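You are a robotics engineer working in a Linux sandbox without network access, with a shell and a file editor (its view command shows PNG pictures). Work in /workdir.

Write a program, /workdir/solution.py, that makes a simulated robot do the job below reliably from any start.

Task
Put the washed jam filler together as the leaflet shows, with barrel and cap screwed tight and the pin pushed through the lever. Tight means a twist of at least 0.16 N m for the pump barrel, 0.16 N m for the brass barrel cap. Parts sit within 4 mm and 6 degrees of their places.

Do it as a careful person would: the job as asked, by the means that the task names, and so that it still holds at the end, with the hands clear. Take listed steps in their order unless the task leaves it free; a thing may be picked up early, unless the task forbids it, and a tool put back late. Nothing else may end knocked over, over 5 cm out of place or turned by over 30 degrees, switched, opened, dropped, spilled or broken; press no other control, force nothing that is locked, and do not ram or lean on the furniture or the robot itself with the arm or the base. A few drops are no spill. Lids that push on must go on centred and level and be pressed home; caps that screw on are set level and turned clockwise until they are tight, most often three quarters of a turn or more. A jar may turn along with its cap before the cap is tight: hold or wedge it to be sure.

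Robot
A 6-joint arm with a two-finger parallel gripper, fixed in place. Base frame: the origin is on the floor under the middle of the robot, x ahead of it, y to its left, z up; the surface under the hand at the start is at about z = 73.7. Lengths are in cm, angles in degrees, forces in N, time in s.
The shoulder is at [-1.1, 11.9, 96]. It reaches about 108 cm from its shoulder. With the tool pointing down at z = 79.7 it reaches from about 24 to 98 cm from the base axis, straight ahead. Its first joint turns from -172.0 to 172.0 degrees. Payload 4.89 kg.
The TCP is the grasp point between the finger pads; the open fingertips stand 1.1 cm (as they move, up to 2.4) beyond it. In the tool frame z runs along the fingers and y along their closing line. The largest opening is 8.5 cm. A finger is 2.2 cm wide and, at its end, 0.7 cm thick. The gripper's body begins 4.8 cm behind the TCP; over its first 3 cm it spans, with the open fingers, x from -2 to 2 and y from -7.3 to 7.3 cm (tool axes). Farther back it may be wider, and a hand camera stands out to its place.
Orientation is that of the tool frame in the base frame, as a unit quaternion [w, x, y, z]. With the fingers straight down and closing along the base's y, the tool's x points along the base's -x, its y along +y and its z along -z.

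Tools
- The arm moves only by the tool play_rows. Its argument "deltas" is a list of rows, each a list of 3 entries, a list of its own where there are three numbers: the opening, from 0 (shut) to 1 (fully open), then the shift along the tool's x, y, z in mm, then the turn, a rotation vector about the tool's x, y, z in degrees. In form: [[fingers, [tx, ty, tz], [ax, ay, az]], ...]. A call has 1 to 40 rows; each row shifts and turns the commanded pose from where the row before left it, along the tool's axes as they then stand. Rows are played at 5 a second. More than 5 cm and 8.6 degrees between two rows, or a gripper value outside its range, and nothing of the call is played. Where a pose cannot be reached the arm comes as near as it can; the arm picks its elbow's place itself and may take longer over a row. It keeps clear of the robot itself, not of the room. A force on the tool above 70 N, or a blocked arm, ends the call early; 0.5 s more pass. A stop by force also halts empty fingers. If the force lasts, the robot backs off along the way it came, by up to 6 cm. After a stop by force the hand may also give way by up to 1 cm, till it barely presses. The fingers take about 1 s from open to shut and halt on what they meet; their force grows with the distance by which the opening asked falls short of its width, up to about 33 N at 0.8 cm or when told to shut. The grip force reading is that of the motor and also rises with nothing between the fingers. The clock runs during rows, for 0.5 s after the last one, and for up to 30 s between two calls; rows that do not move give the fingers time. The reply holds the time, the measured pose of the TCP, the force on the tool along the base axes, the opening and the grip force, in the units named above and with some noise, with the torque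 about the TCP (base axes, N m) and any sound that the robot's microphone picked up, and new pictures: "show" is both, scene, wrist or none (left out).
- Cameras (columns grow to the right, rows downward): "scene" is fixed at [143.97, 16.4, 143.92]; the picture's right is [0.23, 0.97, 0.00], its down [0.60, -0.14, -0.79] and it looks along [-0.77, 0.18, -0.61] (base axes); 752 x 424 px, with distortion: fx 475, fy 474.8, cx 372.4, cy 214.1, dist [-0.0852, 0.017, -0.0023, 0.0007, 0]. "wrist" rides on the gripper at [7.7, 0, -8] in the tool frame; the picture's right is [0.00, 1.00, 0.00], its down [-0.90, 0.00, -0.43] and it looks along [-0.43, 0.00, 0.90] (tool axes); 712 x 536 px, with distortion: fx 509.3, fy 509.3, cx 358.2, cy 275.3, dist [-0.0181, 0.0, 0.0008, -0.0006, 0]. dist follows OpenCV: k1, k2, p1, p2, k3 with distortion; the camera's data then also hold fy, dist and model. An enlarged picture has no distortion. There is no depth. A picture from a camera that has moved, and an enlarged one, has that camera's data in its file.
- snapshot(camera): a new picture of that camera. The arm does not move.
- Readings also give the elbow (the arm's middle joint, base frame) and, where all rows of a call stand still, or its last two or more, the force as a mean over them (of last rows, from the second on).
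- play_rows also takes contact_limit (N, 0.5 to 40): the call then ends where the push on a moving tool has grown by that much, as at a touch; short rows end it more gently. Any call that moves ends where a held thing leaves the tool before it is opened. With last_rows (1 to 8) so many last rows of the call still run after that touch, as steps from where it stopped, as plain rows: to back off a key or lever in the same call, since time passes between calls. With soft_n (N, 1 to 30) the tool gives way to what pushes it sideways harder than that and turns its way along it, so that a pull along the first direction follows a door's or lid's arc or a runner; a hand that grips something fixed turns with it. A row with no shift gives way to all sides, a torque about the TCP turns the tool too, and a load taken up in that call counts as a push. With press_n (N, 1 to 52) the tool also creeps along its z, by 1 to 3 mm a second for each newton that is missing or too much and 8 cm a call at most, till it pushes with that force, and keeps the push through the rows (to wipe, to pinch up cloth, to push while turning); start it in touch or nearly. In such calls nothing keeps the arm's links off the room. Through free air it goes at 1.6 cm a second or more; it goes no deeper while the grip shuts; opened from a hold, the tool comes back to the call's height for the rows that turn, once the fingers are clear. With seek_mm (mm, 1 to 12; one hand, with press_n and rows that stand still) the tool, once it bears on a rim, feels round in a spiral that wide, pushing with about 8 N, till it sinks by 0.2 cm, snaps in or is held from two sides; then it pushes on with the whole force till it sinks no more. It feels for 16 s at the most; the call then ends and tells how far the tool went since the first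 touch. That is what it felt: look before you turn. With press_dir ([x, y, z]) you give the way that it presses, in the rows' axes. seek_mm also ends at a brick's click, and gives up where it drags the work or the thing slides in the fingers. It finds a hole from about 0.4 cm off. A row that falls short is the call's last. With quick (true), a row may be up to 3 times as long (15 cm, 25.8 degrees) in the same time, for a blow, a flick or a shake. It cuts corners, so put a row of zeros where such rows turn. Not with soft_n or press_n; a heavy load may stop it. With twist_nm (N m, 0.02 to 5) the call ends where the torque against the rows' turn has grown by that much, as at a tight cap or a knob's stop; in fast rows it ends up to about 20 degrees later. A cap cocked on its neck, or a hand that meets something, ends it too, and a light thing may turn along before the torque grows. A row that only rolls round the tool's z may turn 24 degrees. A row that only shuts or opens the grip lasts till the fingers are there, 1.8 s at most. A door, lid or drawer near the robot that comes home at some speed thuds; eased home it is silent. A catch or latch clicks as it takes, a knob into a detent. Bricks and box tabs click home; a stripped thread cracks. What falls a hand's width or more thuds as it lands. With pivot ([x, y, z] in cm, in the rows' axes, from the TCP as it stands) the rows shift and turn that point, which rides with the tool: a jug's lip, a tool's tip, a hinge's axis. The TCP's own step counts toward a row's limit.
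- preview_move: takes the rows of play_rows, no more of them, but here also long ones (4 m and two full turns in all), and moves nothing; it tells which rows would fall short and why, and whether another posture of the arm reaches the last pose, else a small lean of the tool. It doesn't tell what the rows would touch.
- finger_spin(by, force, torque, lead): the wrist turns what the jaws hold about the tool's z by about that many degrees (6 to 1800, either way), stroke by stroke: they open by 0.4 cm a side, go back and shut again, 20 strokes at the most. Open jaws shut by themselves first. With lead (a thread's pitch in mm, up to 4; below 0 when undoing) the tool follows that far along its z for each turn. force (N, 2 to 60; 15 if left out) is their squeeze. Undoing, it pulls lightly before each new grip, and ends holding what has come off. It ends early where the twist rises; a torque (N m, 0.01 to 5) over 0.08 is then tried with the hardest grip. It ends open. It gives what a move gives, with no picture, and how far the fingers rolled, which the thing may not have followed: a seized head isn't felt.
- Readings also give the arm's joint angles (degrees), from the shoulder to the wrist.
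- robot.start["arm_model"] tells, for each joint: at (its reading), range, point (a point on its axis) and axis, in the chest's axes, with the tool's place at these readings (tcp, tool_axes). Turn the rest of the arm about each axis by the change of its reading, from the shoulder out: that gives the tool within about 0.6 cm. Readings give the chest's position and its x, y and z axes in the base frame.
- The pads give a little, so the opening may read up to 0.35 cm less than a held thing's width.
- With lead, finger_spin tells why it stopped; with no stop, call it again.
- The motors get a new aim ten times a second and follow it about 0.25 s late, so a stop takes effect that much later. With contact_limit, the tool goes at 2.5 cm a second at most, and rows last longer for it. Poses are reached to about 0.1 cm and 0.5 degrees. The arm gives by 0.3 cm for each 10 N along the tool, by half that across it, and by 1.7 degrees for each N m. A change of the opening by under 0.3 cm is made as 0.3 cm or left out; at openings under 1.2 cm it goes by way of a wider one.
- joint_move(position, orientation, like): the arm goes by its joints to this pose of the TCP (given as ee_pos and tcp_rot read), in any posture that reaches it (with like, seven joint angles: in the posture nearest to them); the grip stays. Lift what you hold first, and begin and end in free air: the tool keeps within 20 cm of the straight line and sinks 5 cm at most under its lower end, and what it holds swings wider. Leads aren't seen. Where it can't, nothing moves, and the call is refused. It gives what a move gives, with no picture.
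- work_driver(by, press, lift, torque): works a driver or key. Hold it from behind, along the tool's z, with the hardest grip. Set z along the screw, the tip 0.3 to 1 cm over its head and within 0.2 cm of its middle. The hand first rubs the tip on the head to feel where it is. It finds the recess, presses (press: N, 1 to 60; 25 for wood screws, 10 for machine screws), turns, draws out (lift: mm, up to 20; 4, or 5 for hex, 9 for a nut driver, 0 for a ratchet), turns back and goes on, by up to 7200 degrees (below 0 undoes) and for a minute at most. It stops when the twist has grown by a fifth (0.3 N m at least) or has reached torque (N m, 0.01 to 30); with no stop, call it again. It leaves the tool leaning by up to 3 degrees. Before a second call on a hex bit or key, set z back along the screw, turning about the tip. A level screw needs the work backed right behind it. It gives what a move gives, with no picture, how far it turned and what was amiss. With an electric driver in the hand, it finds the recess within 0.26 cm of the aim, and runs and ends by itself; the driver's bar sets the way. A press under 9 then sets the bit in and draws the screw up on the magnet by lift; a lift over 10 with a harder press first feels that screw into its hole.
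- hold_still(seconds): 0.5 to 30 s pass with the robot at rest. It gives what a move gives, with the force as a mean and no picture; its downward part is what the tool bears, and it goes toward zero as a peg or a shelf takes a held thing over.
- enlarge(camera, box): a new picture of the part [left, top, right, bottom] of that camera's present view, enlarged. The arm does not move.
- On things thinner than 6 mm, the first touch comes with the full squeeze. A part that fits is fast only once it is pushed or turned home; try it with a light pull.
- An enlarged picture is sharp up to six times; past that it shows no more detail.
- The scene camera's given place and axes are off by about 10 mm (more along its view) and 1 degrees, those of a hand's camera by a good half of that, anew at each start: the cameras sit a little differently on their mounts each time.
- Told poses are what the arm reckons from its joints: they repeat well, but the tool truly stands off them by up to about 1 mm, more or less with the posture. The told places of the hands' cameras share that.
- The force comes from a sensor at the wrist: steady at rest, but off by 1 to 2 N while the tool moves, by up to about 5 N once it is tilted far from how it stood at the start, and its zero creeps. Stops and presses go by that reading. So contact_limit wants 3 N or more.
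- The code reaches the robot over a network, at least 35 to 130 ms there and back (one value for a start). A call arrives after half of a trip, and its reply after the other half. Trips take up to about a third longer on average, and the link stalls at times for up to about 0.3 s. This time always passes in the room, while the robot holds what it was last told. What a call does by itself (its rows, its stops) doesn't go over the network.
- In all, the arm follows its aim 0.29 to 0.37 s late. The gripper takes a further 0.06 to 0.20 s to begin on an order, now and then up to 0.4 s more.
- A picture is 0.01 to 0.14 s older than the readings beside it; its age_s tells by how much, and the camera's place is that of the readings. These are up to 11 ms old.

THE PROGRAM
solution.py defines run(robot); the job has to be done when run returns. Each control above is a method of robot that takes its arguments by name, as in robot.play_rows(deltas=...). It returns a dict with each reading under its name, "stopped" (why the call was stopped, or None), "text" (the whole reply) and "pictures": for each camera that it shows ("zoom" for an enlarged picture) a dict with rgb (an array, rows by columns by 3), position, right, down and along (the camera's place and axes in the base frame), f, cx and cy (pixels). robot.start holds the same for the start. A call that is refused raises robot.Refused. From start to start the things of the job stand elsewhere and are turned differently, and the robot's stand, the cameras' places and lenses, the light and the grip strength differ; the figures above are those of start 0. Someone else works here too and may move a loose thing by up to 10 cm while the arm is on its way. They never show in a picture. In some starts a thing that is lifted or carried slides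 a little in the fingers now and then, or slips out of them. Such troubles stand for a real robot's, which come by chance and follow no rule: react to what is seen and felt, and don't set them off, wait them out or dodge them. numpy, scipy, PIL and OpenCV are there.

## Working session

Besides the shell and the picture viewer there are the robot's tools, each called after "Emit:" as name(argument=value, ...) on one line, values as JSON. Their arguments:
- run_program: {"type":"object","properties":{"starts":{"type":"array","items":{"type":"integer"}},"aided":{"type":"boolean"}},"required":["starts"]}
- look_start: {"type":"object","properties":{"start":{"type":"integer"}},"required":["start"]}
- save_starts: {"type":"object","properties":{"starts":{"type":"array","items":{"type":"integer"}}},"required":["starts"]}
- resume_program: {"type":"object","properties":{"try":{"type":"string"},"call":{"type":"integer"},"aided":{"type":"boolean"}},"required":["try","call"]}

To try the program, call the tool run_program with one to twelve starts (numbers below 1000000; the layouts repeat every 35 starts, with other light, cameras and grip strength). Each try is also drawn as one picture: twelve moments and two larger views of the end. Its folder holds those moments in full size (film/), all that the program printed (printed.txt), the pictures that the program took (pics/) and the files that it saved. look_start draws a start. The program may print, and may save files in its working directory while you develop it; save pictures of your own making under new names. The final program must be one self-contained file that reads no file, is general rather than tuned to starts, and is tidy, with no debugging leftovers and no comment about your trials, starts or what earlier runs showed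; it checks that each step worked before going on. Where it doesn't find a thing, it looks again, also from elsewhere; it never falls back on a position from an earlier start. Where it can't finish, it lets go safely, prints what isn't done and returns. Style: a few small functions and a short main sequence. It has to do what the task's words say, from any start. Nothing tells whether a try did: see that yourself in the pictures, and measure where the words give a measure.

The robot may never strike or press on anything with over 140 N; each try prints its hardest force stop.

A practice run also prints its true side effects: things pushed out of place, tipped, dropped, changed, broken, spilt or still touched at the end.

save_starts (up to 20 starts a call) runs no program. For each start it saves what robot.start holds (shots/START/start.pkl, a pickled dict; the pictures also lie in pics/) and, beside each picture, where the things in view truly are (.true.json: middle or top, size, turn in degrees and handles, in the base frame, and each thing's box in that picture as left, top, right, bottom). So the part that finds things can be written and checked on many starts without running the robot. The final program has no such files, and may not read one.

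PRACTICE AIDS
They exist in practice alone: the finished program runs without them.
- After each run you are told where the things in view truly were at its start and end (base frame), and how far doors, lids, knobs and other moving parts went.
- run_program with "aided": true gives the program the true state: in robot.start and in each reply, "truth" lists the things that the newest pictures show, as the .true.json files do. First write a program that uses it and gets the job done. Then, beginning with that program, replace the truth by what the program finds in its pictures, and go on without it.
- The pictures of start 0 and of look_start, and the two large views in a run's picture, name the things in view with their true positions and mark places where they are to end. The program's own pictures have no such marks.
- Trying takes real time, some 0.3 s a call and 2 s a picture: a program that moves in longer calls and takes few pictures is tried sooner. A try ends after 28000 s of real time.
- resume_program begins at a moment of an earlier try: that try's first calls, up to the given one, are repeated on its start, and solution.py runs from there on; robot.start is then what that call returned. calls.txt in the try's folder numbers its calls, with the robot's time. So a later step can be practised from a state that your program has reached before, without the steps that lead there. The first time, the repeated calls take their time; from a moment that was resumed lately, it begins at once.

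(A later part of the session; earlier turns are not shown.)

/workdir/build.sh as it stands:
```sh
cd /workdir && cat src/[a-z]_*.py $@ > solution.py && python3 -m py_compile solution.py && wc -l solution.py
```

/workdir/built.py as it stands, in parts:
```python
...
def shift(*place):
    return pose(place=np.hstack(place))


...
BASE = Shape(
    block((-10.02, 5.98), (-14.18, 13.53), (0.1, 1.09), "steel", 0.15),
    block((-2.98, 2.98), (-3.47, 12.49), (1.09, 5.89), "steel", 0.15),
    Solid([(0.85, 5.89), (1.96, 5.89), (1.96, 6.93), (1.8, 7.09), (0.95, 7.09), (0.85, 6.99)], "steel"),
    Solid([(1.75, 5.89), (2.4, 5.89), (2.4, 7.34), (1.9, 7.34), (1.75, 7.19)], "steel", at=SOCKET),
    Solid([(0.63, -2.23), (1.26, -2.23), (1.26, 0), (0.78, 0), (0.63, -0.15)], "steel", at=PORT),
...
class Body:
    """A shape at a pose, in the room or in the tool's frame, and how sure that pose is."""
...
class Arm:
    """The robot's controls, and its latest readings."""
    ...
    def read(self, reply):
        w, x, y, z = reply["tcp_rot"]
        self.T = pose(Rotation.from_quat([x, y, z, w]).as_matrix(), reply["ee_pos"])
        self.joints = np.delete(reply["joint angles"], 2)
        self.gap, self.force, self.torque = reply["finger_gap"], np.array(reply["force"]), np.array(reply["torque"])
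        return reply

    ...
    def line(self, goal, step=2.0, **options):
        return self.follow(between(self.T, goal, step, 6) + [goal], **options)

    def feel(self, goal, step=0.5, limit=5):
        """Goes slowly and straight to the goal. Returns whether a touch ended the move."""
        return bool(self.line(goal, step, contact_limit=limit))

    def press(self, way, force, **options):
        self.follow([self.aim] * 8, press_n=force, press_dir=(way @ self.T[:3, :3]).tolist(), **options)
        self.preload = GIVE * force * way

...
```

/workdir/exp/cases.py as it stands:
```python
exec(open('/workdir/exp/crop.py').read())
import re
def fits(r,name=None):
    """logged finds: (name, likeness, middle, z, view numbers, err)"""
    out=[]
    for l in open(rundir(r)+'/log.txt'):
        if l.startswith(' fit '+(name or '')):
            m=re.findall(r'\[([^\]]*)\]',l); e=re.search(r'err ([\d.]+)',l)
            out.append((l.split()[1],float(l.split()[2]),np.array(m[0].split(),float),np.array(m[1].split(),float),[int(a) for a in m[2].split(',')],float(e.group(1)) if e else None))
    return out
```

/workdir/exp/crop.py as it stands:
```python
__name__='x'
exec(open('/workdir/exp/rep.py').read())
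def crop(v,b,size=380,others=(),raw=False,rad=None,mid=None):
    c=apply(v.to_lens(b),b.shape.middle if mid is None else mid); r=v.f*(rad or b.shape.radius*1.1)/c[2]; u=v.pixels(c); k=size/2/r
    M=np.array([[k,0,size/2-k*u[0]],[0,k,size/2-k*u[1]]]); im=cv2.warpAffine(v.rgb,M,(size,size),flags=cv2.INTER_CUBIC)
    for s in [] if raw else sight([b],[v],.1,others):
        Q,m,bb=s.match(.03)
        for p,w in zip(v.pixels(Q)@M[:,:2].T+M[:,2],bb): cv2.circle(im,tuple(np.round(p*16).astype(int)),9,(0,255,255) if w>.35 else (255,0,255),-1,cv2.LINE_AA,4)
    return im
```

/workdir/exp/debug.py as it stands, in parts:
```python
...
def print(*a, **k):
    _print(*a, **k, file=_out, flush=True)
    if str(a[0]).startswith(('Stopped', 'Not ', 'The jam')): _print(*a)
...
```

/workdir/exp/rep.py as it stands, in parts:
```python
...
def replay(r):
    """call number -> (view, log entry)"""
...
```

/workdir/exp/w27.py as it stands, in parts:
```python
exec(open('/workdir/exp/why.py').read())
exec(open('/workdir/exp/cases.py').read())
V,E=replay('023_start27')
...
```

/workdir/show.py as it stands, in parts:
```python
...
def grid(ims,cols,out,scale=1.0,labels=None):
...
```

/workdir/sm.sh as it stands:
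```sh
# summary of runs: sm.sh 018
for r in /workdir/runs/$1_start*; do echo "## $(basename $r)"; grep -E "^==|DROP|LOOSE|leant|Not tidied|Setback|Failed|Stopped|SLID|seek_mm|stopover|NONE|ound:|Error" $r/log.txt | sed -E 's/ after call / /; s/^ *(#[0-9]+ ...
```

```bash
cd /workdir; ./sm.sh 025; grep -n "review\|^==\|Setback\|fit lever\| plan" runs/025_start97/log.txt | cut -c1-190 | tail -n 110
```

```text
## 025_start117
pan 37|nozzle 62|valve 88|spring 113|the spring gone.|barrel 158|stopover|piston 259|cap 284|lever 367|NONE|stopover|pin 445|stopover|hopper 490|lid 516|
## 025_start46
pan 217|SLID 0.65 [0.18 0.01 0.47] [-0.1  0.7  0.2] 0.4s|#236 SEEK the tool went since the first touch: [-0.15, -0.06, -0.38] stopped in row 8: it sank and bears again|nozzle 246|SLIP|valve 306|the valve gone.|spring 351|barrel 376|stopover|piston 476|cap 501|lever 583|pin 608|stopover|hopper 653|lid 679|the lid did not come up.|
## 025_start62
pan 37|nozzle 63|valve 89|spring 114|barrel 139|2x stopover|piston 259|cap 284|lever 364|pin 389|stopover|hopper 436|lid 462|
## 025_start97
pan 37|nozzle 62|valve 180|spring 205|barrel 230|2x stopover|piston 348|cap 373|lever 454|pin 479|stopover|hopper 526|3x LOOSE lever|#625 SEEK the tool went since the first touch: [-0.19, -0.26, -0.14] stopped in row 8: it sank and bears again|LOOSE lever|#654 SEEK the tool went since the first touch: [-0.37, -0.02, -0.29] stopped in row 8: it sank and bears again|LOOSE lever|#683 SEEK the tool went since the first touch: [-0.18, -0.12, -0.54]|4x LOOSE lever|#793 SEEK the tool went since the first touch: [-0.36, -0.49, -0.33]|LOOSE lever|#828 SEEK the tool went since the first touch: [-0.2, 0.0, -0.67] stopped in row 8: it sank and bears again, o|SLID 0.84 [-0.37 -0.1   1.42] [ 0.4 -3.2  1.6] 0.4s|LOOSE lever|stopover|#916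 SEEK the tool went since the first touch: [-0.25, 0.05, -0.43]|LOOSE lever|#945 SEEK the tool went since the first touch: [-0.32, -0.32, -0.29]|LOOSE lever|#974 SEEK the tool went since the first touch: [0.01, -0.11, -0.33]|3x LOOSE lever|Stopped: it takes too many moves.|
320:== barrel after call 230
326: plan 2.2s cost 0.1 open 6.9 tilt 0 q[ 78.  40.  93. 132.  90. -54.] cost 0.5 open 6.9 tilt 10 q[ 43.  33. 104. 129.  83. -48.] [0.71 0.   4.  ] stopover
351: plan 0.4s cost 1.5 open 6.9 tilt 35 q[ 33.  33. 128. 183.  61. -51.] cost 2.2 open 6.9 tilt 55 q[34. 49. 76. 76. 63. 21.] [0.59 0.   4.41] stopover
376: plan 0.1s cost 0.0 open 6.9 tilt 0 q[ 46.  29. 107. 136.  90.   1.] cost 0.1 open 6.9 tilt 0 q[ 65.  55.  48. 103.  90.   6.] [-0.    0.    6.11] 
460: review [344, 346, 348] base 0.80/0.02 pan 0.67/0.21 nozzle 0.69/0.17 barrel 0.81/0.10
461:== piston after call 348
467: plan 0.1s cost 0.0 open 3.2 tilt 0 q[ 79.  48.  72. 120.  90.  -0.] cost 0.0 open 3.2 tilt 0 q[65. 53. 45. 98. 90. -4.] [-0.    0.    5.74] 
494: review [369, 371, 373] base 0.81/0.09 pan 0.63/0.11 nozzle 0.57/0.24 piston 0.59/0.06
495:== cap after call 373
501: plan 0.2s cost 0.4 open 7.6 tilt 0 q[ 91.  52.  69. 122.  90.  -4.] cost 0.2 open 7.6 tilt 0 q[ 65.  54.  47. 101.  90.   6.] [-0.    0.    2.19] 
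586: review [450, 452, 454] base 0.78/0.02 pan 0.68/0.23 nozzle 0.63/0.18 cap 0.85/0.09
587:== lever after call 454
592: fit lever 0.80 [56.01 63.02 75.94] z[-0.01 -1.    0.01] [456, 458]   [0.45] 2s
593: plan 2.5s cost 2.7 open 3.0 tilt 16 q[ 36.  51.  73. 125.  75. -52.] cost 1.4 open 3.0 tilt 14 q[ 70.  50.  50. 104. 103.  71.] [-1.99  0.    9.7 ] 
597: fit lever 0.92 [56.   63.15 75.73] z[-0.01 -1.   -0.01] [461] True 
600: fit lever 0.90 [56.03 63.12 75.75] z[-0.01 -1.    0.01] [463] True 
620: review [475, 477, 479] base 0.79/0.03 pan 0.59/0.16 nozzle 0.60/0.20 lever 0.57/0.19
621:== pin after call 479
627: plan 12.1s cost 6.2 open 1.8 tilt 46 q[ 34.  85.  19. 129.  50.  98.] cost 3.5 open 2.6 tilt 42 q[18. 57. 63. 98. 53. 56.] [-2.26  0.    0.23] stopover
652: plan 1.3s cost 1.4 open 3.6 tilt 14 q[  28.   50.   73.  118.   77. -107.] cost 1.1 open 3.6 tilt 14 q[ 59.  52.  48. 112.  83. -29.] [-2.23  0.    4.39] 
682: review [522, 524, 526] base 0.76/0.06 pan 0.61/0.19 nozzle 0.58/0.24 lever 0.63/0.17 pin 0.67/0.10
683:== hopper after call 526
689: plan 0.1s cost 0.0 open 2.4 tilt 0 q[ 44.  42.  72. 114.  90.  -4.] cost 0.0 open 2.4 tilt 0 q[ 58.  37.  72. 109.  90.  -1.] [-0.   -5.   11.93] 
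717: review [548, 550, 552] base 0.75/0.12 pan 0.58/0.12 nozzle 0.57/0.36 lever 0.75/1.14 pin 0.72/0.10 hopper 0.94/0.11 LOOSE lever
722: fit lever 0.81 [27.3  80.62 92.04] z[-1.    0.   -0.01] [554, 556]   [0.42, 0.38] 3s
723: plan 0.9s cost 1.4 open 3.0 tilt 4 q[66. 56. 36. 88. 92. 66.] cost 1.0 open 3.0 tilt 0 q[64. 53. 41. 94. 90. 65.] [-2.04  0.    6.2 ] 
727: fit lever 0.83 [27.31 80.58 92.05] z[-1.    0.   -0.02] [559] True 
730: fit lever 0.81 [27.25 80.54 91.83] z[-1.    0.01  0.05] [561] True 
752: review [575, 577, 579] base 0.72/0.05 pan 0.61/0.19 nozzle 0.57/0.17 lever 0.82/0.65 pin 0.65/0.11 hopper 0.95/0.06 LOOSE lever
757: fit lever 0.74 [28.8  80.79 92.13] z[-0.99  0.03 -0.15] [581, 583]   [0.35, 0.33] 2s
758: plan 0.3s cost 0.4 open 3.0 tilt 6 q[62. 53. 41. 93. 84. 64.] cost 0.9 open 3.0 tilt 14 q[60. 58. 32. 83. 78. 61.] [-1.99  0.    5.7 ] 
762: fit lever 0.77 [28.88 80.77 92.  ] z[-0.99  0.02 -0.15] [586] True 
765: fit lever 0.79 [28.82 80.74 91.88] z[-0.99  0.02 -0.11] [588] True 
787: review [602, 604, 606] base 0.71/0.04 pan 0.63/0.17 nozzle 0.61/0.18 lever 0.83/0.65 pin 0.65/0.11 hopper 0.95/0.05 LOOSE lever
792: fit lever 0.75 [28.85 80.78 92.13] z[-0.99  0.03 -0.15] [608, 610]   [0.3, 0.27] 2s
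793: plan 0.3s cost 0.4 open 3.0 tilt 6 q[62. 54. 40. 93. 84. 64.] cost 0.9 open 3.0 tilt 14 q[60. 58. 32. 83. 78. 61.] [-1.99  0.    5.7 ] 
797: fit lever 0.84 [28.9  80.76 92.08] z[-0.99  0.03 -0.14] [613] True 
800: fit lever 0.78 [28.86 80.75 91.96] z[-0.99  0.03 -0.11] [615] True 
824: review [631, 633, 635] base 0.71/0.04 pan 0.61/0.18 nozzle 0.56/0.18 lever 0.44/0.87 pin 0.61/0.12 hopper 0.95/0.04 LOOSE lever
829: fit lever 0.77 [28.67 80.63 92.08] z[-0.99 -0.   -0.15] [637, 639]   [0.27, 0.24] 2s
830: plan 0.3s cost 0.5 open 3.0 tilt 6 q[62. 52. 44. 96. 84. 62.] cost 0.9 open 3.0 tilt 14 q[60. 58. 32. 83. 78. 61.] [-1.99  0.    5.7 ] 
834: fit lever 0.63 [28.69 80.58 92.13] z[-0.99 -0.   -0.15] [642] True 
837: fit lever 0.77 [28.7  80.58 91.87] z[-0.99 -0.   -0.11] [644] True 
861: review [660, 662, 664] base 0.74/0.08 pan 0.59/0.19 nozzle 0.59/0.18 lever 0.82/0.78 pin 0.64/0.11 hopper 0.94/0.04 LOOSE lever
866: fit lever 0.78 [28.32 80.79 92.03] z[-0.99  0.02 -0.14] [666, 668]   [0.28, 0.26] 2s
867: plan 0.3s cost 0.6 open 3.0 tilt 6 q[63. 53. 41. 93. 84. 64.] cost 0.9 open 3.0 tilt 14 q[60. 58. 32. 83. 78. 61.] [-1.99  0.    5.7 ] 
871: fit lever 0.74 [28.37 80.74 91.81] z[-0.99  0.02 -0.13] [671] True 
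874: fit lever 0.70 [28.31 80.73 92.01] z[-0.99  0.02 -0.12] [673] True 
898: review [689, 691, 693] base 0.70/0.07 pan 0.58/0.19 nozzle 0.58/0.19 lever 0.46/0.69 pin 0.62/0.12 hopper 0.94/0.03 LOOSE lever
903: fit lever 0.77 [28.6  80.7  92.08] z[-0.99  0.01 -0.15] [695, 697]   [0.31, 0.26] 2s
904: plan 0.3s cost 0.5 open 3.0 tilt 5 q[63. 53. 41. 93. 85. 63.] cost 0.9 open 3.0 tilt 14 q[60. 58. 32. 83. 78. 61.] [-1.99  0.    5.7 ] 
908: fit lever 0.84 [28.61 80.67 92.  ] z[-0.99  0.01 -0.14] [700] True 
911: fit lever 0.79 [28.62 80.66 91.87] z[-0.99  0.01 -0.12] [702] True 
933: review [716, 718, 720] base 0.73/0.05 pan 0.61/0.19 nozzle 0.57/0.18 lever 0.82/0.65 pin 0.63/0.13 hopper 0.94/0.06 LOOSE lever
938: fit lever 0.76 [28.79 80.78 92.1 ] z[-0.99  0.03 -0.15] [722, 724]   [0.28, 0.25] 2s
939: plan 0.3s cost 0.5 open 3.0 tilt 6 q[63. 53. 41. 93. 85. 64.] cost 0.9 open 3.0 tilt 14 q[60. 58. 32. 83. 78. 61.] [-1.99  0.    5.7 ] 
943: fit lever 0.67 [28.82 80.75 92.16] z[-0.99  0.03 -0.14] [727] True 
946: fit lever 0.78 [28.84 80.73 91.89] z[-0.99  0.03 -0.11] [729] True 
968: review [743, 745, 747] base 0.73/0.07 pan 0.59/0.18 nozzle 0.58/0.17 lever 0.83/0.64 pin 0.64/0.12 hopper 0.94/0.06 LOOSE lever
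973: fit lever 0.77 [28.84 80.75 92.09] z[-0.99  0.02 -0.15] [749, 751]   [0.3, 0.3] 2s
974: plan 0.3s cost 0.5 open 3.0 tilt 6 q[62. 53. 41. 93. 84. 63.] cost 0.9 open 3.0 tilt 14 q[60. 58. 32. 83. 78. 61.] [-1.99  0.    5.7 ] 
978: fit lever 0.67 [28.85 80.72 92.16] z[-0.99  0.02 -0.14] [754] True 
981: fit lever 0.78 [28.85 80.73 91.86] z[-0.99  0.02 -0.11] [756] True 
1003: review [770, 772, 774] base 0.73/0.06 pan 0.58/0.20 nozzle 0.58/0.17 lever 0.82/0.66 pin 0.62/0.14 hopper 0.95/0.07 LOOSE lever
1008: fit lever 0.77 [28.71 80.79 92.09] z[-0.99  0.03 -0.15] [776, 778]   [0.27, 0.26] 2s
1009: plan 0.3s cost 0.5 open 3.0 tilt 6 q[63. 53. 42. 94. 84. 64.] cost 0.9 open 3.0 tilt 14 q[60. 58. 32. 83. 78. 61.] [-1.99  0.    5.7 ] 
1013: fit lever 0.80 [28.72 80.78 92.07] z[-0.99  0.02 -0.14] [781] True 
1016: fit lever 0.78 [28.74 80.75 91.86] z[-0.99  0.03 -0.11] [783] True 
1040: review [799, 801, 803] base 0.72/0.05 pan 0.63/0.19 nozzle 0.58/0.18 lever 0.32/0.43 pin 0.61/0.20 hopper 0.94/0.08 LOOSE lever
1045: fit lever 0.45 [29.57 80.35 92.32] z[1.   0.03 0.02] [805, 807]   [0.31, 0.27] 2s
1052: fit lever 0.82 [28.42 80.28 91.99] z[-0.99 -0.05 -0.15] [809, 811, 813]   [0.39, 0.38] 3s
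1053: plan 0.4s cost 0.6 open 3.0 tilt 8 q[ 62.  50.  49. 100.  83.  58.] cost 0.9 open 3.0 tilt 14 q[60. 58. 32. 83. 78. 61.] [-1.99  0.    5.7 ] 
1057: fit lever 0.71 [28.45 80.23 92.03] z[-0.99 -0.05 -0.15] [816] True 
1060: fit lever 0.71 [28.45 80.22 92.  ] z[-0.99 -0.05 -0.14] [818] True 
1092: review [840, 842, 844] base 0.71/0.06 pan 0.51/0.17 nozzle 0.49/0.19 lever 0.27/0.45 pin 0.69/0.22 hopper 0.95/0.03 LOOSE lever
1097: fit lever 0.43 [24.06 92.38 76.85] z[-0.97  0.26  0.01] [846, 848]   [0.32, 0.2] 3s
1104: fit lever 0.52 [24.34 92.25 77.7 ] z[-0.93  0.29 -0.23] [850, 852, 854]   [0.38, 0.18] 4s
1111: fit lever 0.41 [90.25 89.47 76.2 ] z[ 0.1  -0.99 -0.04] [856, 858, 860]   [np.float64(0.32)] 2s
1118: fit lever 0.69 [23.97 91.92 78.33] z[-0.87  0.35 -0.33] [862, 864, 866] sifted  [np.float64(0.28), np.float64(0.27)] 24s
1123: fit lever 0.81 [24.   91.84 78.47] z[-0.87  0.35 -0.34] [868, 870]   [np.float64(0.31)] 3s
1124: plan 1.1s cost 2.0 open 3.2 tilt 14 q[ 72.  68.  36. 116.  96.  89.] cost 0.6 open 3.2 tilt 14 q[ 78.  62.  45.  94.  93. -11.] [-0.   -2.09  5.86] stopover
1128: fit lever 0.74 [24.   91.8  78.46] z[-0.88  0.35 -0.33] [873] True 
1131: fit lever 0.75 [24.   91.77 78.42] z[-0.88  0.35 -0.33] [875] True 
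1148: fit lever 0.79 [ 9.85 78.31 75.69] z[-0.   -1.    0.04] [887, 889]   [0.63] 1s
1152: fit lever 0.85 [ 9.85 78.25 75.68] z[ 0.01 -1.    0.03] [892] True 
1162: fit lever 0.81 [11.34 78.34 75.93] z[ 0.02 -1.    0.01] [899, 901]   [0.46, 0.38] 2s
1163: plan 0.3s cost 0.5 open 3.0 tilt 2 q[ 76.  54.  64. 118.  89. -15.] cost 1.0 open 3.0 tilt 0 q[64. 53. 41. 94. 90. 65.] [-2.04  0.    6.2 ] 
1167: fit lever 0.86 [11.36 78.43 75.77] z[ 0.02 -1.   -0.01] [904] True 
1170: fit lever 0.85 [11.34 78.39 75.88] z[ 0.02 -1.    0.  ] [906] True 
1194: review [922, 924, 926] base 0.71/0.05 pan 0.59/0.19 nozzle 0.58/0.18 lever 0.55/0.43 pin 0.60/0.17 hopper 0.94/0.03 LOOSE lever
1199: fit lever 0.77 [28.7  80.74 92.1 ] z[-0.99  0.01 -0.15] [928, 930]   [0.3, 0.28] 2s
1200: plan 0.3s cost 0.5 open 3.0 tilt 6 q[63. 53. 41. 93. 85. 63.] cost 0.9 open 3.0 tilt 14 q[60. 58. 32. 83. 78. 61.] [-1.99  0.    5.7 ] 
1204: fit lever 0.77 [28.75 80.68 92.05] z[-0.99  0.01 -0.15] [933] True 
1207: fit lever 0.76 [28.75 80.71 91.86] z[-0.99  0.01 -0.12] [935] True 
1231: review [951, 953, 955] base 0.67/0.03 pan 0.65/0.16 nozzle 0.66/0.19 lever 0.27/0.25 pin 0.63/0.22 hopper 0.95/0.06 LOOSE lever
1236: fit lever 0.78 [28.47 80.38 92.05] z[-0.99 -0.03 -0.15] [957, 959]   [0.36, 0.27] 2s
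1237: plan 0.3s cost 0.6 open 3.0 tilt 8 q[ 62.  49.  50. 102.  82.  59.] cost 0.9 open 3.0 tilt 14 q[60. 58. 32. 83. 78. 61.] [-1.99  0.    5.7 ] 
1241: fit lever 0.80 [28.52 80.42 91.96] z[-0.99 -0.03 -0.16] [962] True 
1244: fit lever 0.74 [28.48 80.36 92.02] z[-0.99 -0.03 -0.14] [964] True 
1269: review [981, 983, 985] base 0.68/0.02 pan 0.65/0.17 nozzle 0.62/0.19 lever 0.81/0.67 pin 0.63/0.22 hopper 0.95/0.04 LOOSE lever
1274: fit lever 0.77 [28.64 80.73 92.09] z[-0.99  0.01 -0.15] [987, 989]   [0.31, 0.29] 2s
1275: plan 0.3s cost 0.5 open 3.0 tilt 6 q[63. 53. 41. 93. 85. 63.] cost 0.9 open 3.0 tilt 14 q[60. 58. 32. 83. 78. 61.] [-1.99  0.    5.7 ] 
1279: fit lever 0.81 [28.65 80.7  91.96] z[-0.99  0.01 -0.14] [992] True 
1282: fit lever 0.77 [28.69 80.66 91.9 ] z[-0.99  0.01 -0.12] [994] True 
1304: review [1008, 1010, 1012] base 0.73/0.09 pan 0.59/0.21 nozzle 0.56/0.19 lever 0.82/0.64 pin 0.61/0.22 hopper 0.95/0.06 LOOSE lever
1309: fit lever 0.75 [28.84 80.81 92.14] z[-0.99  0.02 -0.15] [1014, 1016]   [0.27, 0.26] 2s
1310: plan 0.3s cost 0.4 open 3.0 tilt 6 q[63. 54. 40. 92. 84. 63.] cost 0.9 open 3.0 tilt 14 q[60. 58. 32. 83. 78. 61.] [-1.99  0.    5.7 ] 
1314: fit lever 0.78 [28.89 80.74 92.09] z[-0.99  0.02 -0.14] [1019] True 
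1317: fit lever 0.79 [28.86 80.75 91.85] z[-0.99  0.02 -0.11] [1021] True 
1339: review [1035, 1037, 1039] base 0.71/0.03 pan 0.60/0.15 nozzle 0.59/0.21 lever 0.81/0.65 pin 0.59/0.28 hopper 0.94/0.06 LOOSE lever
```

```bash
cd /workdir && sed -n 587,722p runs/025_start97/log.txt | grep -v " look$" | cut -c1-200; python3 exp/rep.py 025_start97 .7 -467 -475 -477 -514 -522 -548
```

```text
== lever after call 454
  #455 t1001 play10  p[51.43, 59.37, 91.9] F[-0.2, -0.1, -0.6] M[0.0, -0.04, 0.0] g8.52/0.1 
  #457 t1005 play15  p[60.39, 59.27, 92.01] F[0.7, 0.6, -0.2] M[-0.11, 0.1, 0.01] g8.52/0.1 
 fit lever 0.80 [56.01 63.02 75.94] z[-0.01 -1.    0.01] [456, 458]   [0.45] 2s
 plan 2.5s cost 2.7 open 3.0 tilt 16 q[ 36.  51.  73. 125.  75. -52.] cost 1.4 open 3.0 tilt 14 q[ 70.  50.  50. 104. 103.  71.] [-1.99  0.    9.7 ] 
  #459 t1012 play3  p[60.47, 59.19, 92.02] F[0.4, 0.72, -0.42] M[-0.16, -0.06, 0.01] g2.96/0.0 
  #460 t1014 play8  p[56.92, 59.67, 82.73] F[0.0, 0.9, -0.2] M[-0.13, 0.01, 0.04] g2.96/0.0 
 fit lever 0.92 [56.   63.15 75.73] z[-0.01 -1.   -0.01] [461] True 
  #462 t1018 play11 {'contact_limit': 5} p[56.31, 60.82, 77.87] F[0.1, 1.7, -0.2] M[-0.26, 0.01, 0.05] g2.96/0.1 
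 fit lever 0.90 [56.03 63.12 75.75] z[-0.01 -1.    0.01] [463] True 
  #464 t1020 play3  p[56.32, 60.81, 77.88] F[0.36, 1.63, -0.07] M[-0.55, 0.06, 0.06] g1.0/26.1 
  #465 t1022 play8 {'contact_limit': 15} p[56.26, 60.8, 80.88] F[-0.1, 1.4, -1.3] M[-0.22, 0.0, 0.01] g1.0/25.4 
   held 0.98 [-0.01 -0.15  0.05] [-0.2 -0.2  0.3] loose 0.82 [-0.01 -0.17  0.23] [0.2 0.5 0.4] 0.4s
  #467 t1029 play28  p[26.56, 80.95, 97.55] F[-0.3, -1.0, -1.2] M[0.08, 0.02, 0.04] g1.0/26.0 
   held 0.93 [-0.03 -0.01 -0.01] [0.4 0.1 0. ] loose 0.74 [ 0.22 -0.    0.48] [0.7 6.5 0.1] 0.5s
   base 0.75 moved [ 0.04 -0.04  0.01]
  #469 t1031 play3 {'contact_limit': 5} p[26.5, 80.87, 96.69] F[-0.3, -1.3, -1.1] M[0.12, 0.01, 0.06] g1.0/25.5 
  #470 t1034 play15 {'contact_limit': 5} p[26.49, 80.85, 94.06] F[-0.1, -1.6, 3.0] M[0.14, -0.39, 0.02] g1.0/25.8 
  #471 t1036 play3  p[26.43, 80.87, 93.9] F[0.22, -1.4, 0.49] M[0.2, 0.07, 0.08] g2.92/0.0 
  #472 t1038 play8  p[25.24, 80.85, 98.79] F[-0.1, -1.0, -0.3] M[0.09, -0.02, 0.06] g2.92/0.1 
  #473 t1040 play5  p[17.82, 76.77, 111.01] F[0.0, 0.0, -1.2] M[0.0, -0.03, 0.01] g2.92/0.1 
  #474 t1042 play3  p[17.82, 76.77, 111.02] F[-0.11, 0.05, -0.89] M[-0.01, -0.02, 0.02] g8.52/0.1 
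  #476 t1046 play15  p[36.03, 70.14, 111.13] F[-0.7, 1.2, -0.3] M[-0.22, -0.12, 0.03] g8.52/0.1 
  #478 t1048 play8  p[25.65, 58.85, 103.61] F[0.9, 1.8, 0.6] M[-0.28, 0.13, 0.05] g8.52/0.1 
 review [475, 477, 479] base 0.79/0.03 pan 0.59/0.16 nozzle 0.60/0.20 lever 0.57/0.19
== pin after call 479
  #480 t1054 play14  p[66.71, 74.26, 85.11] F[-0.4, 0.7, 1.0] M[-0.17, 0.0, -0.03] g8.52/0.0 
  #482 t1056 play8  p[61.71, 77.43, 89.1] F[-0.3, -1.1, 0.4] M[0.08, -0.01, 0.05] g8.52/0.0 
 fit pin 0.72 [70.52 80.64 75.78] z[-0.46  0.89  0.02] [481, 483]   [0.36] 1s
 plan 12.1s cost 6.2 open 1.8 tilt 46 q[ 34.  85.  19. 129.  50.  98.] cost 3.5 open 2.6 tilt 42 q[18. 57. 63. 98. 53. 56.] [-2.26  0.    0.23] stopover
  #484 t1072 play3  p[61.72, 77.43, 89.1] F[-0.36, -1.01, 0.26] M[0.06, -0.03, 0.04] g1.77/0.1 
  #485 t1077 play22  p[71.4, 74.57, 81.31] F[0.0, 2.4, 1.1] M[-0.36, -0.02, 0.03] g1.77/0.0 
 fit pin 0.69 [70.47 80.66 75.59] z[-0.44  0.9   0.01] [486] True 
  #487 t1080 play11 {'contact_limit': 5} p[70.94, 78.13, 77.95] F[0.5, 2.2, 1.1] M[-0.35, 0.03, 0.07] g1.77/0.0 
 fit pin 0.68 [70.5  80.67 75.41] z[-0.45  0.89  0.04] [488] True 
  #489 t1082 play3  p[70.95, 78.12, 77.98] F[0.51, 2.24, 1.07] M[-0.27, 0.06, 0.06] g0.59/24.9 
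  #490 t1084 play8 {'contact_limit': 15} p[70.95, 78.1, 81.01] F[0.6, 2.7, 0.1] M[-0.3, 0.08, 0.07] g0.59/24.8 
   held 0.78 [-0.07 -0.03  0.03] [ 0.5 -0.2 -0.5] loose 0.61 [-0.13 -0.03  0.12] [ 0.5  0.8 -0.6] 0.4s
  #492 t1090 play20  p[65.05, 48.72, 81.11] F[-0.3, 4.9, -0.6] M[-0.48, -0.01, 0.32] g0.59/24.2 
   held 0.82 [-0.05 -0.01  0.04] [ 0.1 -0.2 -0.1] loose 0.65 [-0.11 -0.01  0.13] [ 0.1  1.  -0.1] 0.4s
  #494 t1092 play6 {'contact_limit': 4} p[65.17, 48.71, 78.78] F[-0.1, 4.6, -0.2] M[-0.47, -0.01, 0.31] g0.59/24.4 
  #495 t1094 play6 {'contact_limit': 4} p[65.06, 48.73, 78.21] F[0.3, 3.8, -0.5] M[-0.35, 0.03, 0.27] g0.59/25.1 
  #496 t1095 play3  p[65.05, 48.71, 78.13] F[0.3, 3.9, -0.67] M[-0.35, 0.05, 0.3] g2.6/0.0 
  #497 t1098 play8  p[67.4, 46.28, 81.86] F[0.3, 4.3, -0.7] M[-0.38, 0.07, 0.33] g2.6/0.2 
  #498 t1101 play13  p[60.45, 49.45, 87.21] F[-0.1, 0.4, -0.6] M[-0.07, -0.02, 0.0] g2.6/0.0 
  #499 t1103 play3  p[60.46, 49.44, 87.2] F[0.2, 0.42, -0.68] M[-0.11, 0.03, 0.01] g8.52/0.2 
  #501 t1107 play15  p[64.89, 47.82, 87.21] F[0.5, 1.1, -0.6] M[-0.18, 0.08, 0.04] g8.52/0.1 
 fit pin 0.71 [63.35 50.46 75.8 ] z[-0.71  0.71  0.01] [500, 502]   [] 1s
 plan 1.3s cost 1.4 open 3.6 tilt 14 q[  28.   50.   73.  118.   77. -107.] cost 1.1 open 3.6 tilt 14 q[ 59.  52.  48. 112.  83. -29.] [-2.23  0.    4.39] 
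  #503 t1111 play3  p[64.88, 47.82, 87.22] F[0.44, 1.17, -0.59] M[-0.17, 0.06, 0.04] g3.6/0.0 
  #504 t1113 play4  p[62.94, 50.8, 82.86] F[0.0, 1.8, -1.1] M[-0.22, 0.04, 0.08] g3.6/0.1 
 fit pin 0.79 [63.24 50.65 75.58] z[-0.71  0.71  0.01] [505] True 
  #506 t1116 play11 {'contact_limit': 5} p[62.17, 51.73, 78.02] F[0.1, 1.7, -0.9] M[-0.21, 0.04, 0.07] g3.6/0.0 
 fit pin 0.74 [63.23 50.64 75.62] z[-0.71  0.71 -0.  ] [507] True 
  #508 t1118 play3  p[62.18, 51.72, 78.03] F[0.14, 1.84, -0.82] M[-0.23, 0.05, 0.08] g1.6/26.0 
  #509 t1120 play8 {'contact_limit': 15} p[62.15, 51.73, 80.97] F[0.5, 1.9, -1.5] M[-0.24, 0.09, 0.09] g1.56/25.4 
   held 0.82 [-0.05 -0.1   0.03] [0.  0.4 0.2] loose 0.70 [-0.1  -0.1   0.11] [0.1 0.3 0.3] 0.3s
  #511 t1128 play21  p[36.32, 87.32, 94.4] F[0.0, 1.8, 0.0] M[-0.26, 0.02, 0.04] g1.56/26.0 
   held 0.88 [-0.02  0.02  0.  ] [-0.  -0.1 -0.1] loose 0.74 [-0.07  0.01  0.1 ] [-0.1 -1.  -0.2] 0.3s
   base 0.81 moved [ 0.02 -0.01  0.02]
  #513 t1129 play3 {'contact_limit': 5} p[36.28, 86.53, 94.46] F[-0.1, 0.9, -0.4] M[-0.14, -0.01, 0.01] g1.56/26.0 
  #514 t1131 play20 {'contact_limit': 5} p[36.27, 85.83, 94.42] F[0.1, 1.7, -0.7] M[-0.26, 0.01, 0.0] g1.56/26.2 stopped in row 6: the force on the tool changed by as much as was asked; the commanded 
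  #515 t1133 play8 {'press_n': 8, 'press_dir': [0.97, 0.0, -0.24]} p[36.21, 85.31, 94.39] F[0.05, 1.37, -0.55] M[-0.2, 0.0, 0.02] g1.56/25.6 
  #516 t1137 play14 {'contact_limit': 5} p[36.18, 83.12, 94.4] F[-0.4, 2.4, -2.9] M[-0.21, 0.02, 0.01] g1.56/26.3 
  #517 t1139 play8 {'press_n': 8, 'press_dir': [0.97, 0.0, -0.24]} p[36.17, 83.1, 94.41] F[0.87, 6.94, -3.96] M[-0.1, -0.01, 0.03] g1.56/25.9 
  #518 t1141 play3  p[36.18, 83.11, 94.41] F[-0.07, 1.54, -0.61] M[-0.21, 0.0, 0.0] g3.67/0.1 
  #519 t1144 play8  p[36.2, 82.0, 99.28] F[0.6, 1.2, -0.8] M[-0.15, 0.09, 0.03] g3.67/0.1 
  #520 t1146 play7  p[27.41, 68.68, 111.12] F[0.0, 0.9, -0.1] M[-0.14, 0.02, 0.02] g3.67/0.1 
  #521 t1148 play3  p[27.43, 68.69, 111.1] F[0.11, 1.0, -0.15] M[-0.17, 0.06, 0.02] g8.52/0.1 
  #523 t1151 play12  p[13.47, 81.19, 108.93] F[-0.3, -0.4, -0.5] M[0.02, -0.04, 0.06] g8.52/0.1 
  #525 t1156 play21  p[46.86, 66.59, 103.66] F[0.4, 4.0, -0.4] M[-0.47, 0.09, 0.25] g8.52/0.0 
 review [522, 524, 526] base 0.76/0.06 pan 0.61/0.19 nozzle 0.58/0.24 lever 0.63/0.17 pin 0.67/0.10
== hopper after call 526
  #527 t1160 play6  p[49.17, 59.74, 97.37] F[-0.1, 1.7, -1.4] M[-0.23, 0.0, 0.04] g8.52/0.0 
  #529 t1164 play15  p[40.9, 62.72, 97.3] F[0.6, 0.4, 0.1] M[-0.08, 0.11, 0.02] g8.52/0.1 
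 fit hopper 0.88 [46.33 64.66 81.49] z[0. 0. 1.] [528, 530]   [0.05] 2s
 plan 0.1s cost 0.0 open 2.4 tilt 0 q[ 44.  42.  72. 114.  90.  -4.] cost 0.0 open 2.4 tilt 0 q[ 58.  37.  72. 109.  90.  -1.] [-0.   -5.   11.93] 
  #531 t1168 play3  p[40.9, 62.72, 97.29] F[0.83, 0.67, 0.04] M[-0.1, 0.11, 0.0] g2.45/0.1 
  #532 t1170 play5  p[50.09, 61.28, 92.41] F[0.2, 1.0, 0.2] M[-0.16, 0.06, 0.02] g2.45/0.1 
 fit hopper 0.77 [46.32 64.68 81.5 ] z[ 0. -0.  1.] [533] True 
  #534 t1173 play11 {'contact_limit': 5} p[50.08, 61.29, 87.46] F[0.0, 0.6, -0.4] M[-0.09, 0.0, 0.04] g2.45/0.0 
 fit hopper 0.69 [46.37 64.65 81.43] z[-0.  0.  1.] [535] True 
  #536 t1175 play3  p[50.08, 61.29, 87.47] F[0.06, 0.79, -0.43] M[-0.1, 0.02, 0.04] g0.41/22.7 
  #537 t1177 play8 {'contact_limit': 15} p[50.07, 61.3, 90.48] F[-0.3, 0.6, -1.7] M[-0.13, -0.07, 0.03] g0.41/22.1 
   held 0.88 [-0.02 -0.09  0.05] [-0.   0.1  0. ] loose 0.73 [-0.02 -0.09  0.06] [-0.   0.2  0. ] 0.4s
  #539 t1180 play10  p[32.69, 68.68, 95.55] F[-0.1, 1.3, -1.4] M[-0.23, -0.04, 0.03] g0.41/22.1 
   held 0.94 [-0.01  0.02  0.02] [ 0.  0. -0.] loose 0.79 [-0.01  0.02  0.02] [0. 0. 0.] 0.4s
   base 0.67 moved [-0.01  0.04 -0.01]
  #541 t1182 play3 {'contact_limit': 5} p[32.76, 68.74, 94.81] F[0.2, 1.0, -1.1] M[-0.19, 0.02, 0.04] g0.41/22.5 
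  #542 t1185 play11 {'contact_limit': 5} p[32.73, 68.69, 92.99] F[0.5, 0.6, 1.9] M[-0.1, 0.04, 0.03] g0.41/22.7 
  #543 t1187 play8 {'press_n': 5, 'press_dir': [0.01, -0.0, 1.0]} p[32.76, 68.68, 92.98] F[0.6, 0.24, 3.44] M[-0.08, 0.05, 0.04] g0.41/22.5 
  #544 t1189 play3  p[32.75, 68.68, 92.98] F[0.14, 0.65, -0.59] M[-0.1, 0.0, 0.03] g2.4/0.0 
  #545 t1192 play8  p[32.67, 68.64, 97.86] F[0.0, 0.9, -0.7] M[-0.16, 0.01, 0.01] g2.4/0.1 
  #546 t1194 play6  p[23.39, 69.67, 111.1] F[0.4, 0.9, 0.1] M[-0.13, 0.08, 0.03] g2.4/0.2 
  #547 t1196 play3  p[23.38, 69.65, 111.05] F[0.48, 0.69, 0.19] M[-0.11, 0.09, 0.02] g8.52/0.2 
  #549 t1199 play12  p[42.21, 70.08, 109.04] F[0.6, 1.9, -0.7] M[-0.24, 0.1, 0.09] g8.52/0.0 
  #551 t1204 play22  p[7.04, 80.53, 103.49] F[0.3, -2.0, 0.3] M[0.22, 0.1, 0.18] g8.52/0.0 
 review [548, 550, 552] base 0.75/0.12 pan 0.58/0.12 nozzle 0.57/0.36 lever 0.75/1.14 pin 0.72/0.10 hopper 0.94/0.11 LOOSE lever
  #553 t1209 play6  p[22.97, 80.76, 108.09] F[-0.5, -0.1, -0.4] M[-0.01, -0.06, 0.03] g8.52/0.0 
  #555 t1213 play15  p[29.73, 75.06, 108.07] F[0.2, 2.0, -0.5] M[-0.28, 0.06, 0.03] g8.52/0.1 
 fit lever 0.81 [27.3  80.62 92.04] z[-1.    0.   -0.01] [554, 556]   [0.42, 0.38] 3sTraceback (most recent call last):
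  File "/workdir/exp/rep.py", line 20, in <module>
    e=E[abs(n)]; nxt=E[keys[min(keys.index(abs(n))+1,len(keys)-1)]]
      ~^^^^^^^^
KeyError: 467
```

View /workdir/v/a.png

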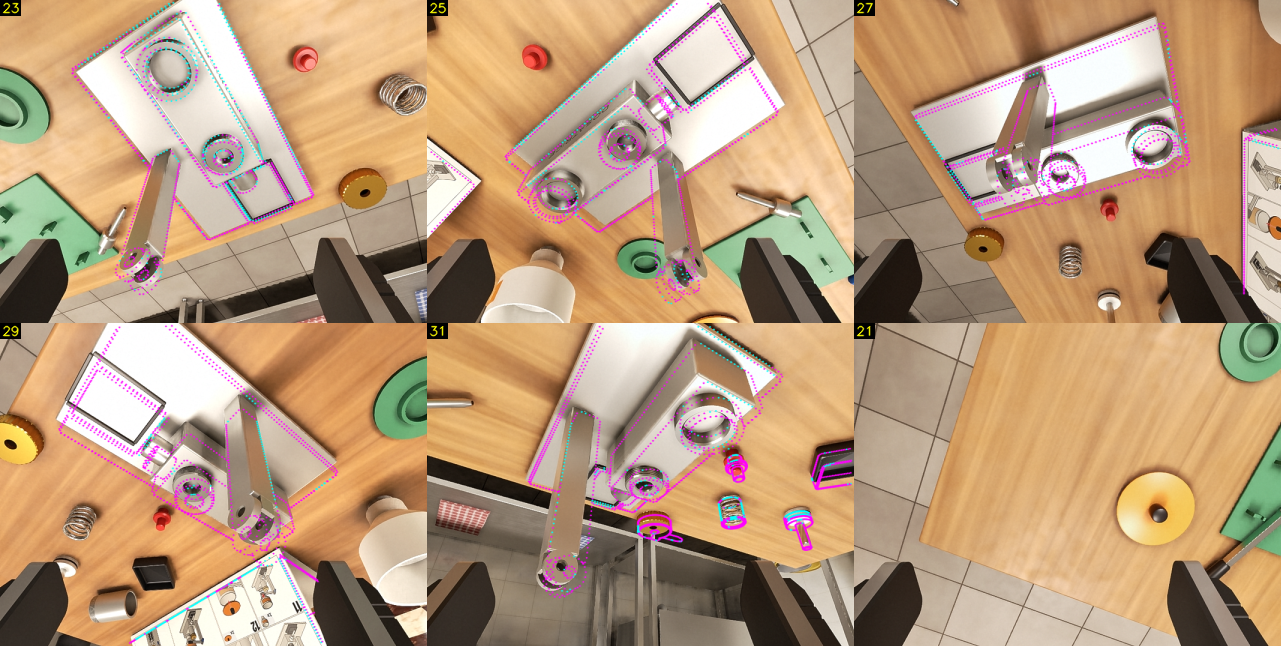

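```bash
cd /workdir && cat > exp/fork.py <<'EOF'
# python3 exp/fork.py RUN n n n : crops round the fork
exec(open('/workdir/exp/cases.py').read())
V,E=replay(sys.argv[1]); ims=[]; ns=[int(a) for a in sys.argv[2:]]
for n in ns:
    b=Body(BASE,E[n]['bodies']['base'])
    ims.append(crop(V[n],b,400,raw=True,rad=5,mid=np.array([-5.5,0,16.5])))
grid(ims,4,'/workdir/v/a.png',1,[str(n) for n in ns])
EOF
python3 exp/fork.py 025_start97 468 475 477 479 512 522 524 526 540 548 550 554
```

```text
(no output)
```

View /workdir/v/a.png

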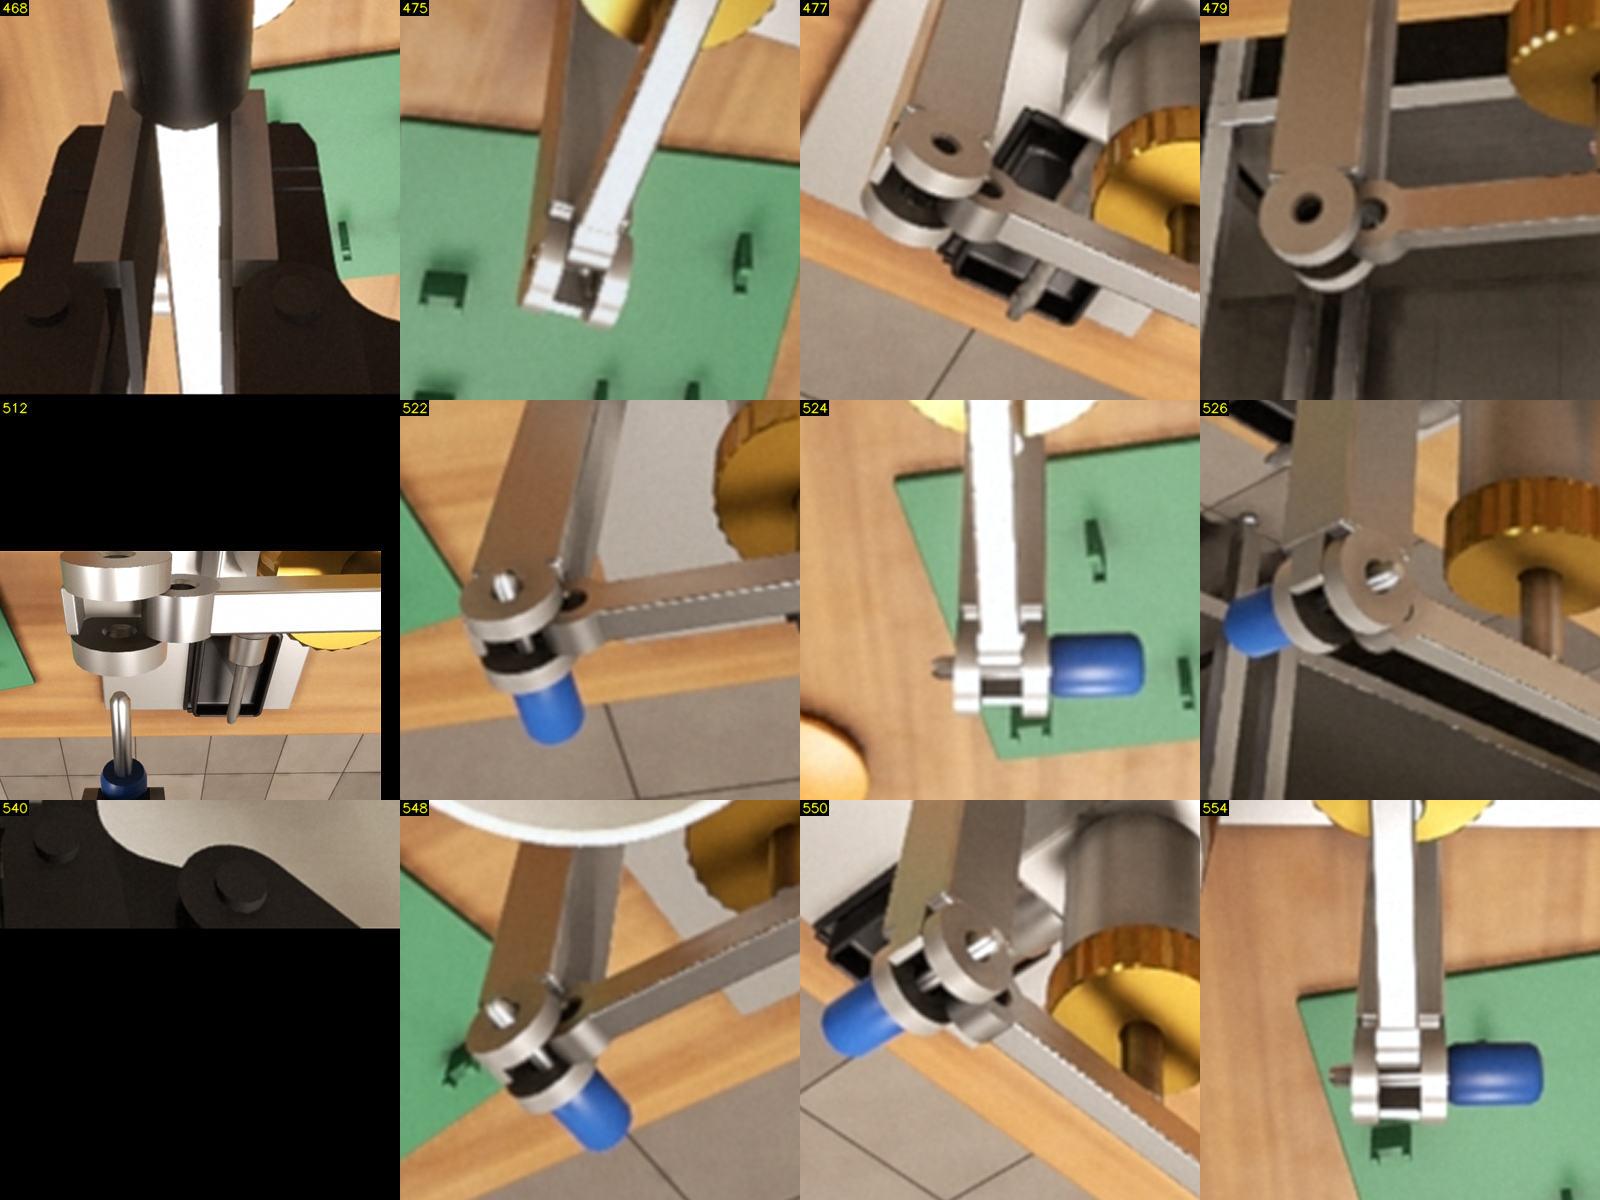

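```bash
cd /workdir && cat > exp/x_lever.py <<'EOF'


def _run(robot):
    robot.start = robot.play_rows(deltas=[[0, [0, 0, 0], [0, 0, 0]]], show='both')
    arm = Arm(robot); arm.opening = 0
    home = shift(26.49 - arm.T[0, 3], 80.86 - arm.T[1, 3], 96.7 - arm.T[2, 3]) @ arm.T
    for dy in (-0.24, -0.18, -0.12, -0.06, 0, 0.06, 0.12, 0.18):
        print('PROBE', dy)
        arm.line(shift(0, dy, 0) @ home, 0.5)
        arm.feel(shift(0, dy, -1.4) @ home, 0.15, 3)
        arm.line(shift(0, dy, 0) @ home, 0.5)
    for force in (3, 4):
      for dy in (-0.3, 0.15):
        print('SEEK', force, dy)
        arm.line(shift(0, dy, 0) @ home, 0.5)
        arm.feel(shift(0, dy, -2.8) @ home, 0.2, 3)
        arm.press(-Z, force, seek_mm=3)
        arm.line(shift(0, 0, 96.7 - arm.T[2, 3]) @ arm.T, 0.5)
EOF
./build.sh exp/debug.py exp/x_lever.py
```

```text
1958 solution.py
```

Emit:
resume_program(try="025_start97", call=467)

```text
start 97: the program ran to its end; ended at 1030 s after 1 calls; force stops 0; side effects: jf lever is still touched; picture: runs/026_start97/film.png
truly, at the start (base frame, cm): jam filler base middle [30.6, 81.1, 84.0], turned 179.0 degrees; black drip pan middle [-4.5, 66.1, 75.8], turned 135.0 degrees; filling nozzle middle [49.7, 79.4, 76.6], turned -115.0 degrees; red valve middle [16.0, 64.2, 76.5], turned -114.0 degrees; pump spring middle [27.9, 58.4, 76.7], turned 109.0 degrees; white piston middle [7.2, 76.7, 77.7], turned 33.0 degrees; pump lever middle [56.0, 63.1, 75.9], turned -91.0 degrees; pivot pin middle [70.4, 80.7, 75.7], turned -153.0 degrees; jam hopper middle [46.3, 64.7, 81.4], turned 173.0 degrees; orange hopper lid middle [67.7, 67.7, 76.5], turned -83.0 degrees; pump barrel middle [6.0, 67.7, 77.3], turned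 -48.0 degrees; brass barrel cap middle [-9.4, 76.7, 75.7], turned 82.0 degrees
truly, at the end (base frame, cm): jam filler base middle [30.6, 81.1, 84.0], turned 179.0 degrees; black drip pan middle [28.7, 90.8, 77.0], turned -1.0 degrees; filling nozzle middle [28.7, 89.1, 79.3], turned 178.0 degrees; white piston middle [28.6, 80.8, 88.5], turned 23.0 degrees; pump lever middle [28.9, 80.9, 95.5], turned 179.0 degrees; pivot pin middle [70.4, 80.7, 75.7], turned -153.0 degrees; jam hopper middle [46.3, 64.7, 81.4], turned 173.0 degrees; orange hopper lid middle [67.7, 67.7, 76.5], turned -83.0 degrees; pump barrel middle [28.6, 80.8, 84.4], turned 13.0 degrees; brass barrel cap middle [28.6, 80.8, 87.7], turned 55.0 degrees; green hopper stand middle [46.3, 64.7, 75.6], turned 173.0 degrees; green drying rack middle [55.8, 85.8, 76.2], turned -170.0 degrees; jam filler leaflet middle [0.6, 49.4, 88.2], turned 178.0 degrees
 result = getattr(arr, method)(*args, **kwds)
numpy._core._exceptions._UFuncNoLoopError: ufunc 'multiply' did not contain a loop with signature matching types (dtype('<U4'), dtype('float64')) -> None
```

```bash
cd /workdir && d=$(ls -dt runs/*/ | head -1); echo $d; cut -c1-260 $d/log.txt | sed 's/the force on the tool changed by as much.*//'
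```

```text
runs/026_start97/
Traceback (most recent call last):
  File "solution.py", line 1938, in run
    try: _run(Spy(robot))
         ~~~~^^^^^^^^^^^^
  File "solution.py", line 1944, in _run
    robot.start = robot.play_rows(deltas=[[0, [0, 0, 0], [0, 0, 0]]], show='both')
                  ~~~~~~~~~~~~~~~^^^^^^^^^^^^^^^^^^^^^^^^^^^^^^^^^^^^^^^^^^^^^^^^^
  File "solution.py", line 1885, in f
    o = {k: (np.round(v, 2).tolist()) for k, v in kw.items() if k not in ('deltas', 'camera', 'box')}
             ~~~~~~~~^^^^^^
numpy._core._exceptions._UFuncNoLoopError: ufunc 'multiply' did not contain a loop with signature matching types (dtype('<U4'), dtype('float64')) -> None
```

```bash
cd /workdir && sed -i "s/('deltas', 'camera', 'box')/('deltas', 'camera', 'box', 'show')/" exp/debug.py && ./build.sh exp/debug.py exp/x_lever.py
```

```text
1958 solution.py
```

Emit:
resume_program(try="025_start97", call=467)

```text
start 97: the program ran to its end; ended at 1115 s after 41 calls; force stops 0; side effects: jf lever is still touched; picture: runs/027_start97/film.png
truly, at the start (base frame, cm): jam filler base middle [30.6, 81.1, 84.0], turned 179.0 degrees; black drip pan middle [-4.5, 66.1, 75.8], turned 135.0 degrees; filling nozzle middle [49.7, 79.4, 76.6], turned -115.0 degrees; red valve middle [16.0, 64.2, 76.5], turned -114.0 degrees; pump spring middle [27.9, 58.4, 76.7], turned 109.0 degrees; white piston middle [7.2, 76.7, 77.7], turned 33.0 degrees; pump lever middle [56.0, 63.1, 75.9], turned -91.0 degrees; pivot pin middle [70.4, 80.7, 75.7], turned -153.0 degrees; jam hopper middle [46.3, 64.7, 81.4], turned 173.0 degrees; orange hopper lid middle [67.7, 67.7, 76.5], turned -83.0 degrees; pump barrel middle [6.0, 67.7, 77.3], turned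 -48.0 degrees; brass barrel cap middle [-9.4, 76.7, 75.7], turned 82.0 degrees
truly, at the end (base frame, cm): jam filler base middle [30.6, 81.1, 84.0], turned 179.0 degrees; black drip pan middle [28.7, 90.8, 77.0], turned -1.0 degrees; filling nozzle middle [28.7, 89.1, 79.3], turned 178.0 degrees; white piston middle [28.6, 80.8, 88.5], turned 23.0 degrees; pump lever middle [28.6, 80.8, 95.1], turned 179.0 degrees; pivot pin middle [70.4, 80.7, 75.7], turned -153.0 degrees; jam hopper middle [46.3, 64.7, 81.4], turned 173.0 degrees; orange hopper lid middle [67.7, 67.7, 76.5], turned -83.0 degrees; pump barrel middle [28.6, 80.8, 84.4], turned 13.0 degrees; brass barrel cap middle [28.6, 80.8, 87.7], turned 55.0 degrees; green hopper stand middle [46.3, 64.7, 75.6], turned 173.0 degrees; green drying rack middle [55.8, 85.8, 76.2], turned -170.0 degrees; jam filler leaflet middle [0.6, 49.4, 88.2], turned 178.0 degrees
```

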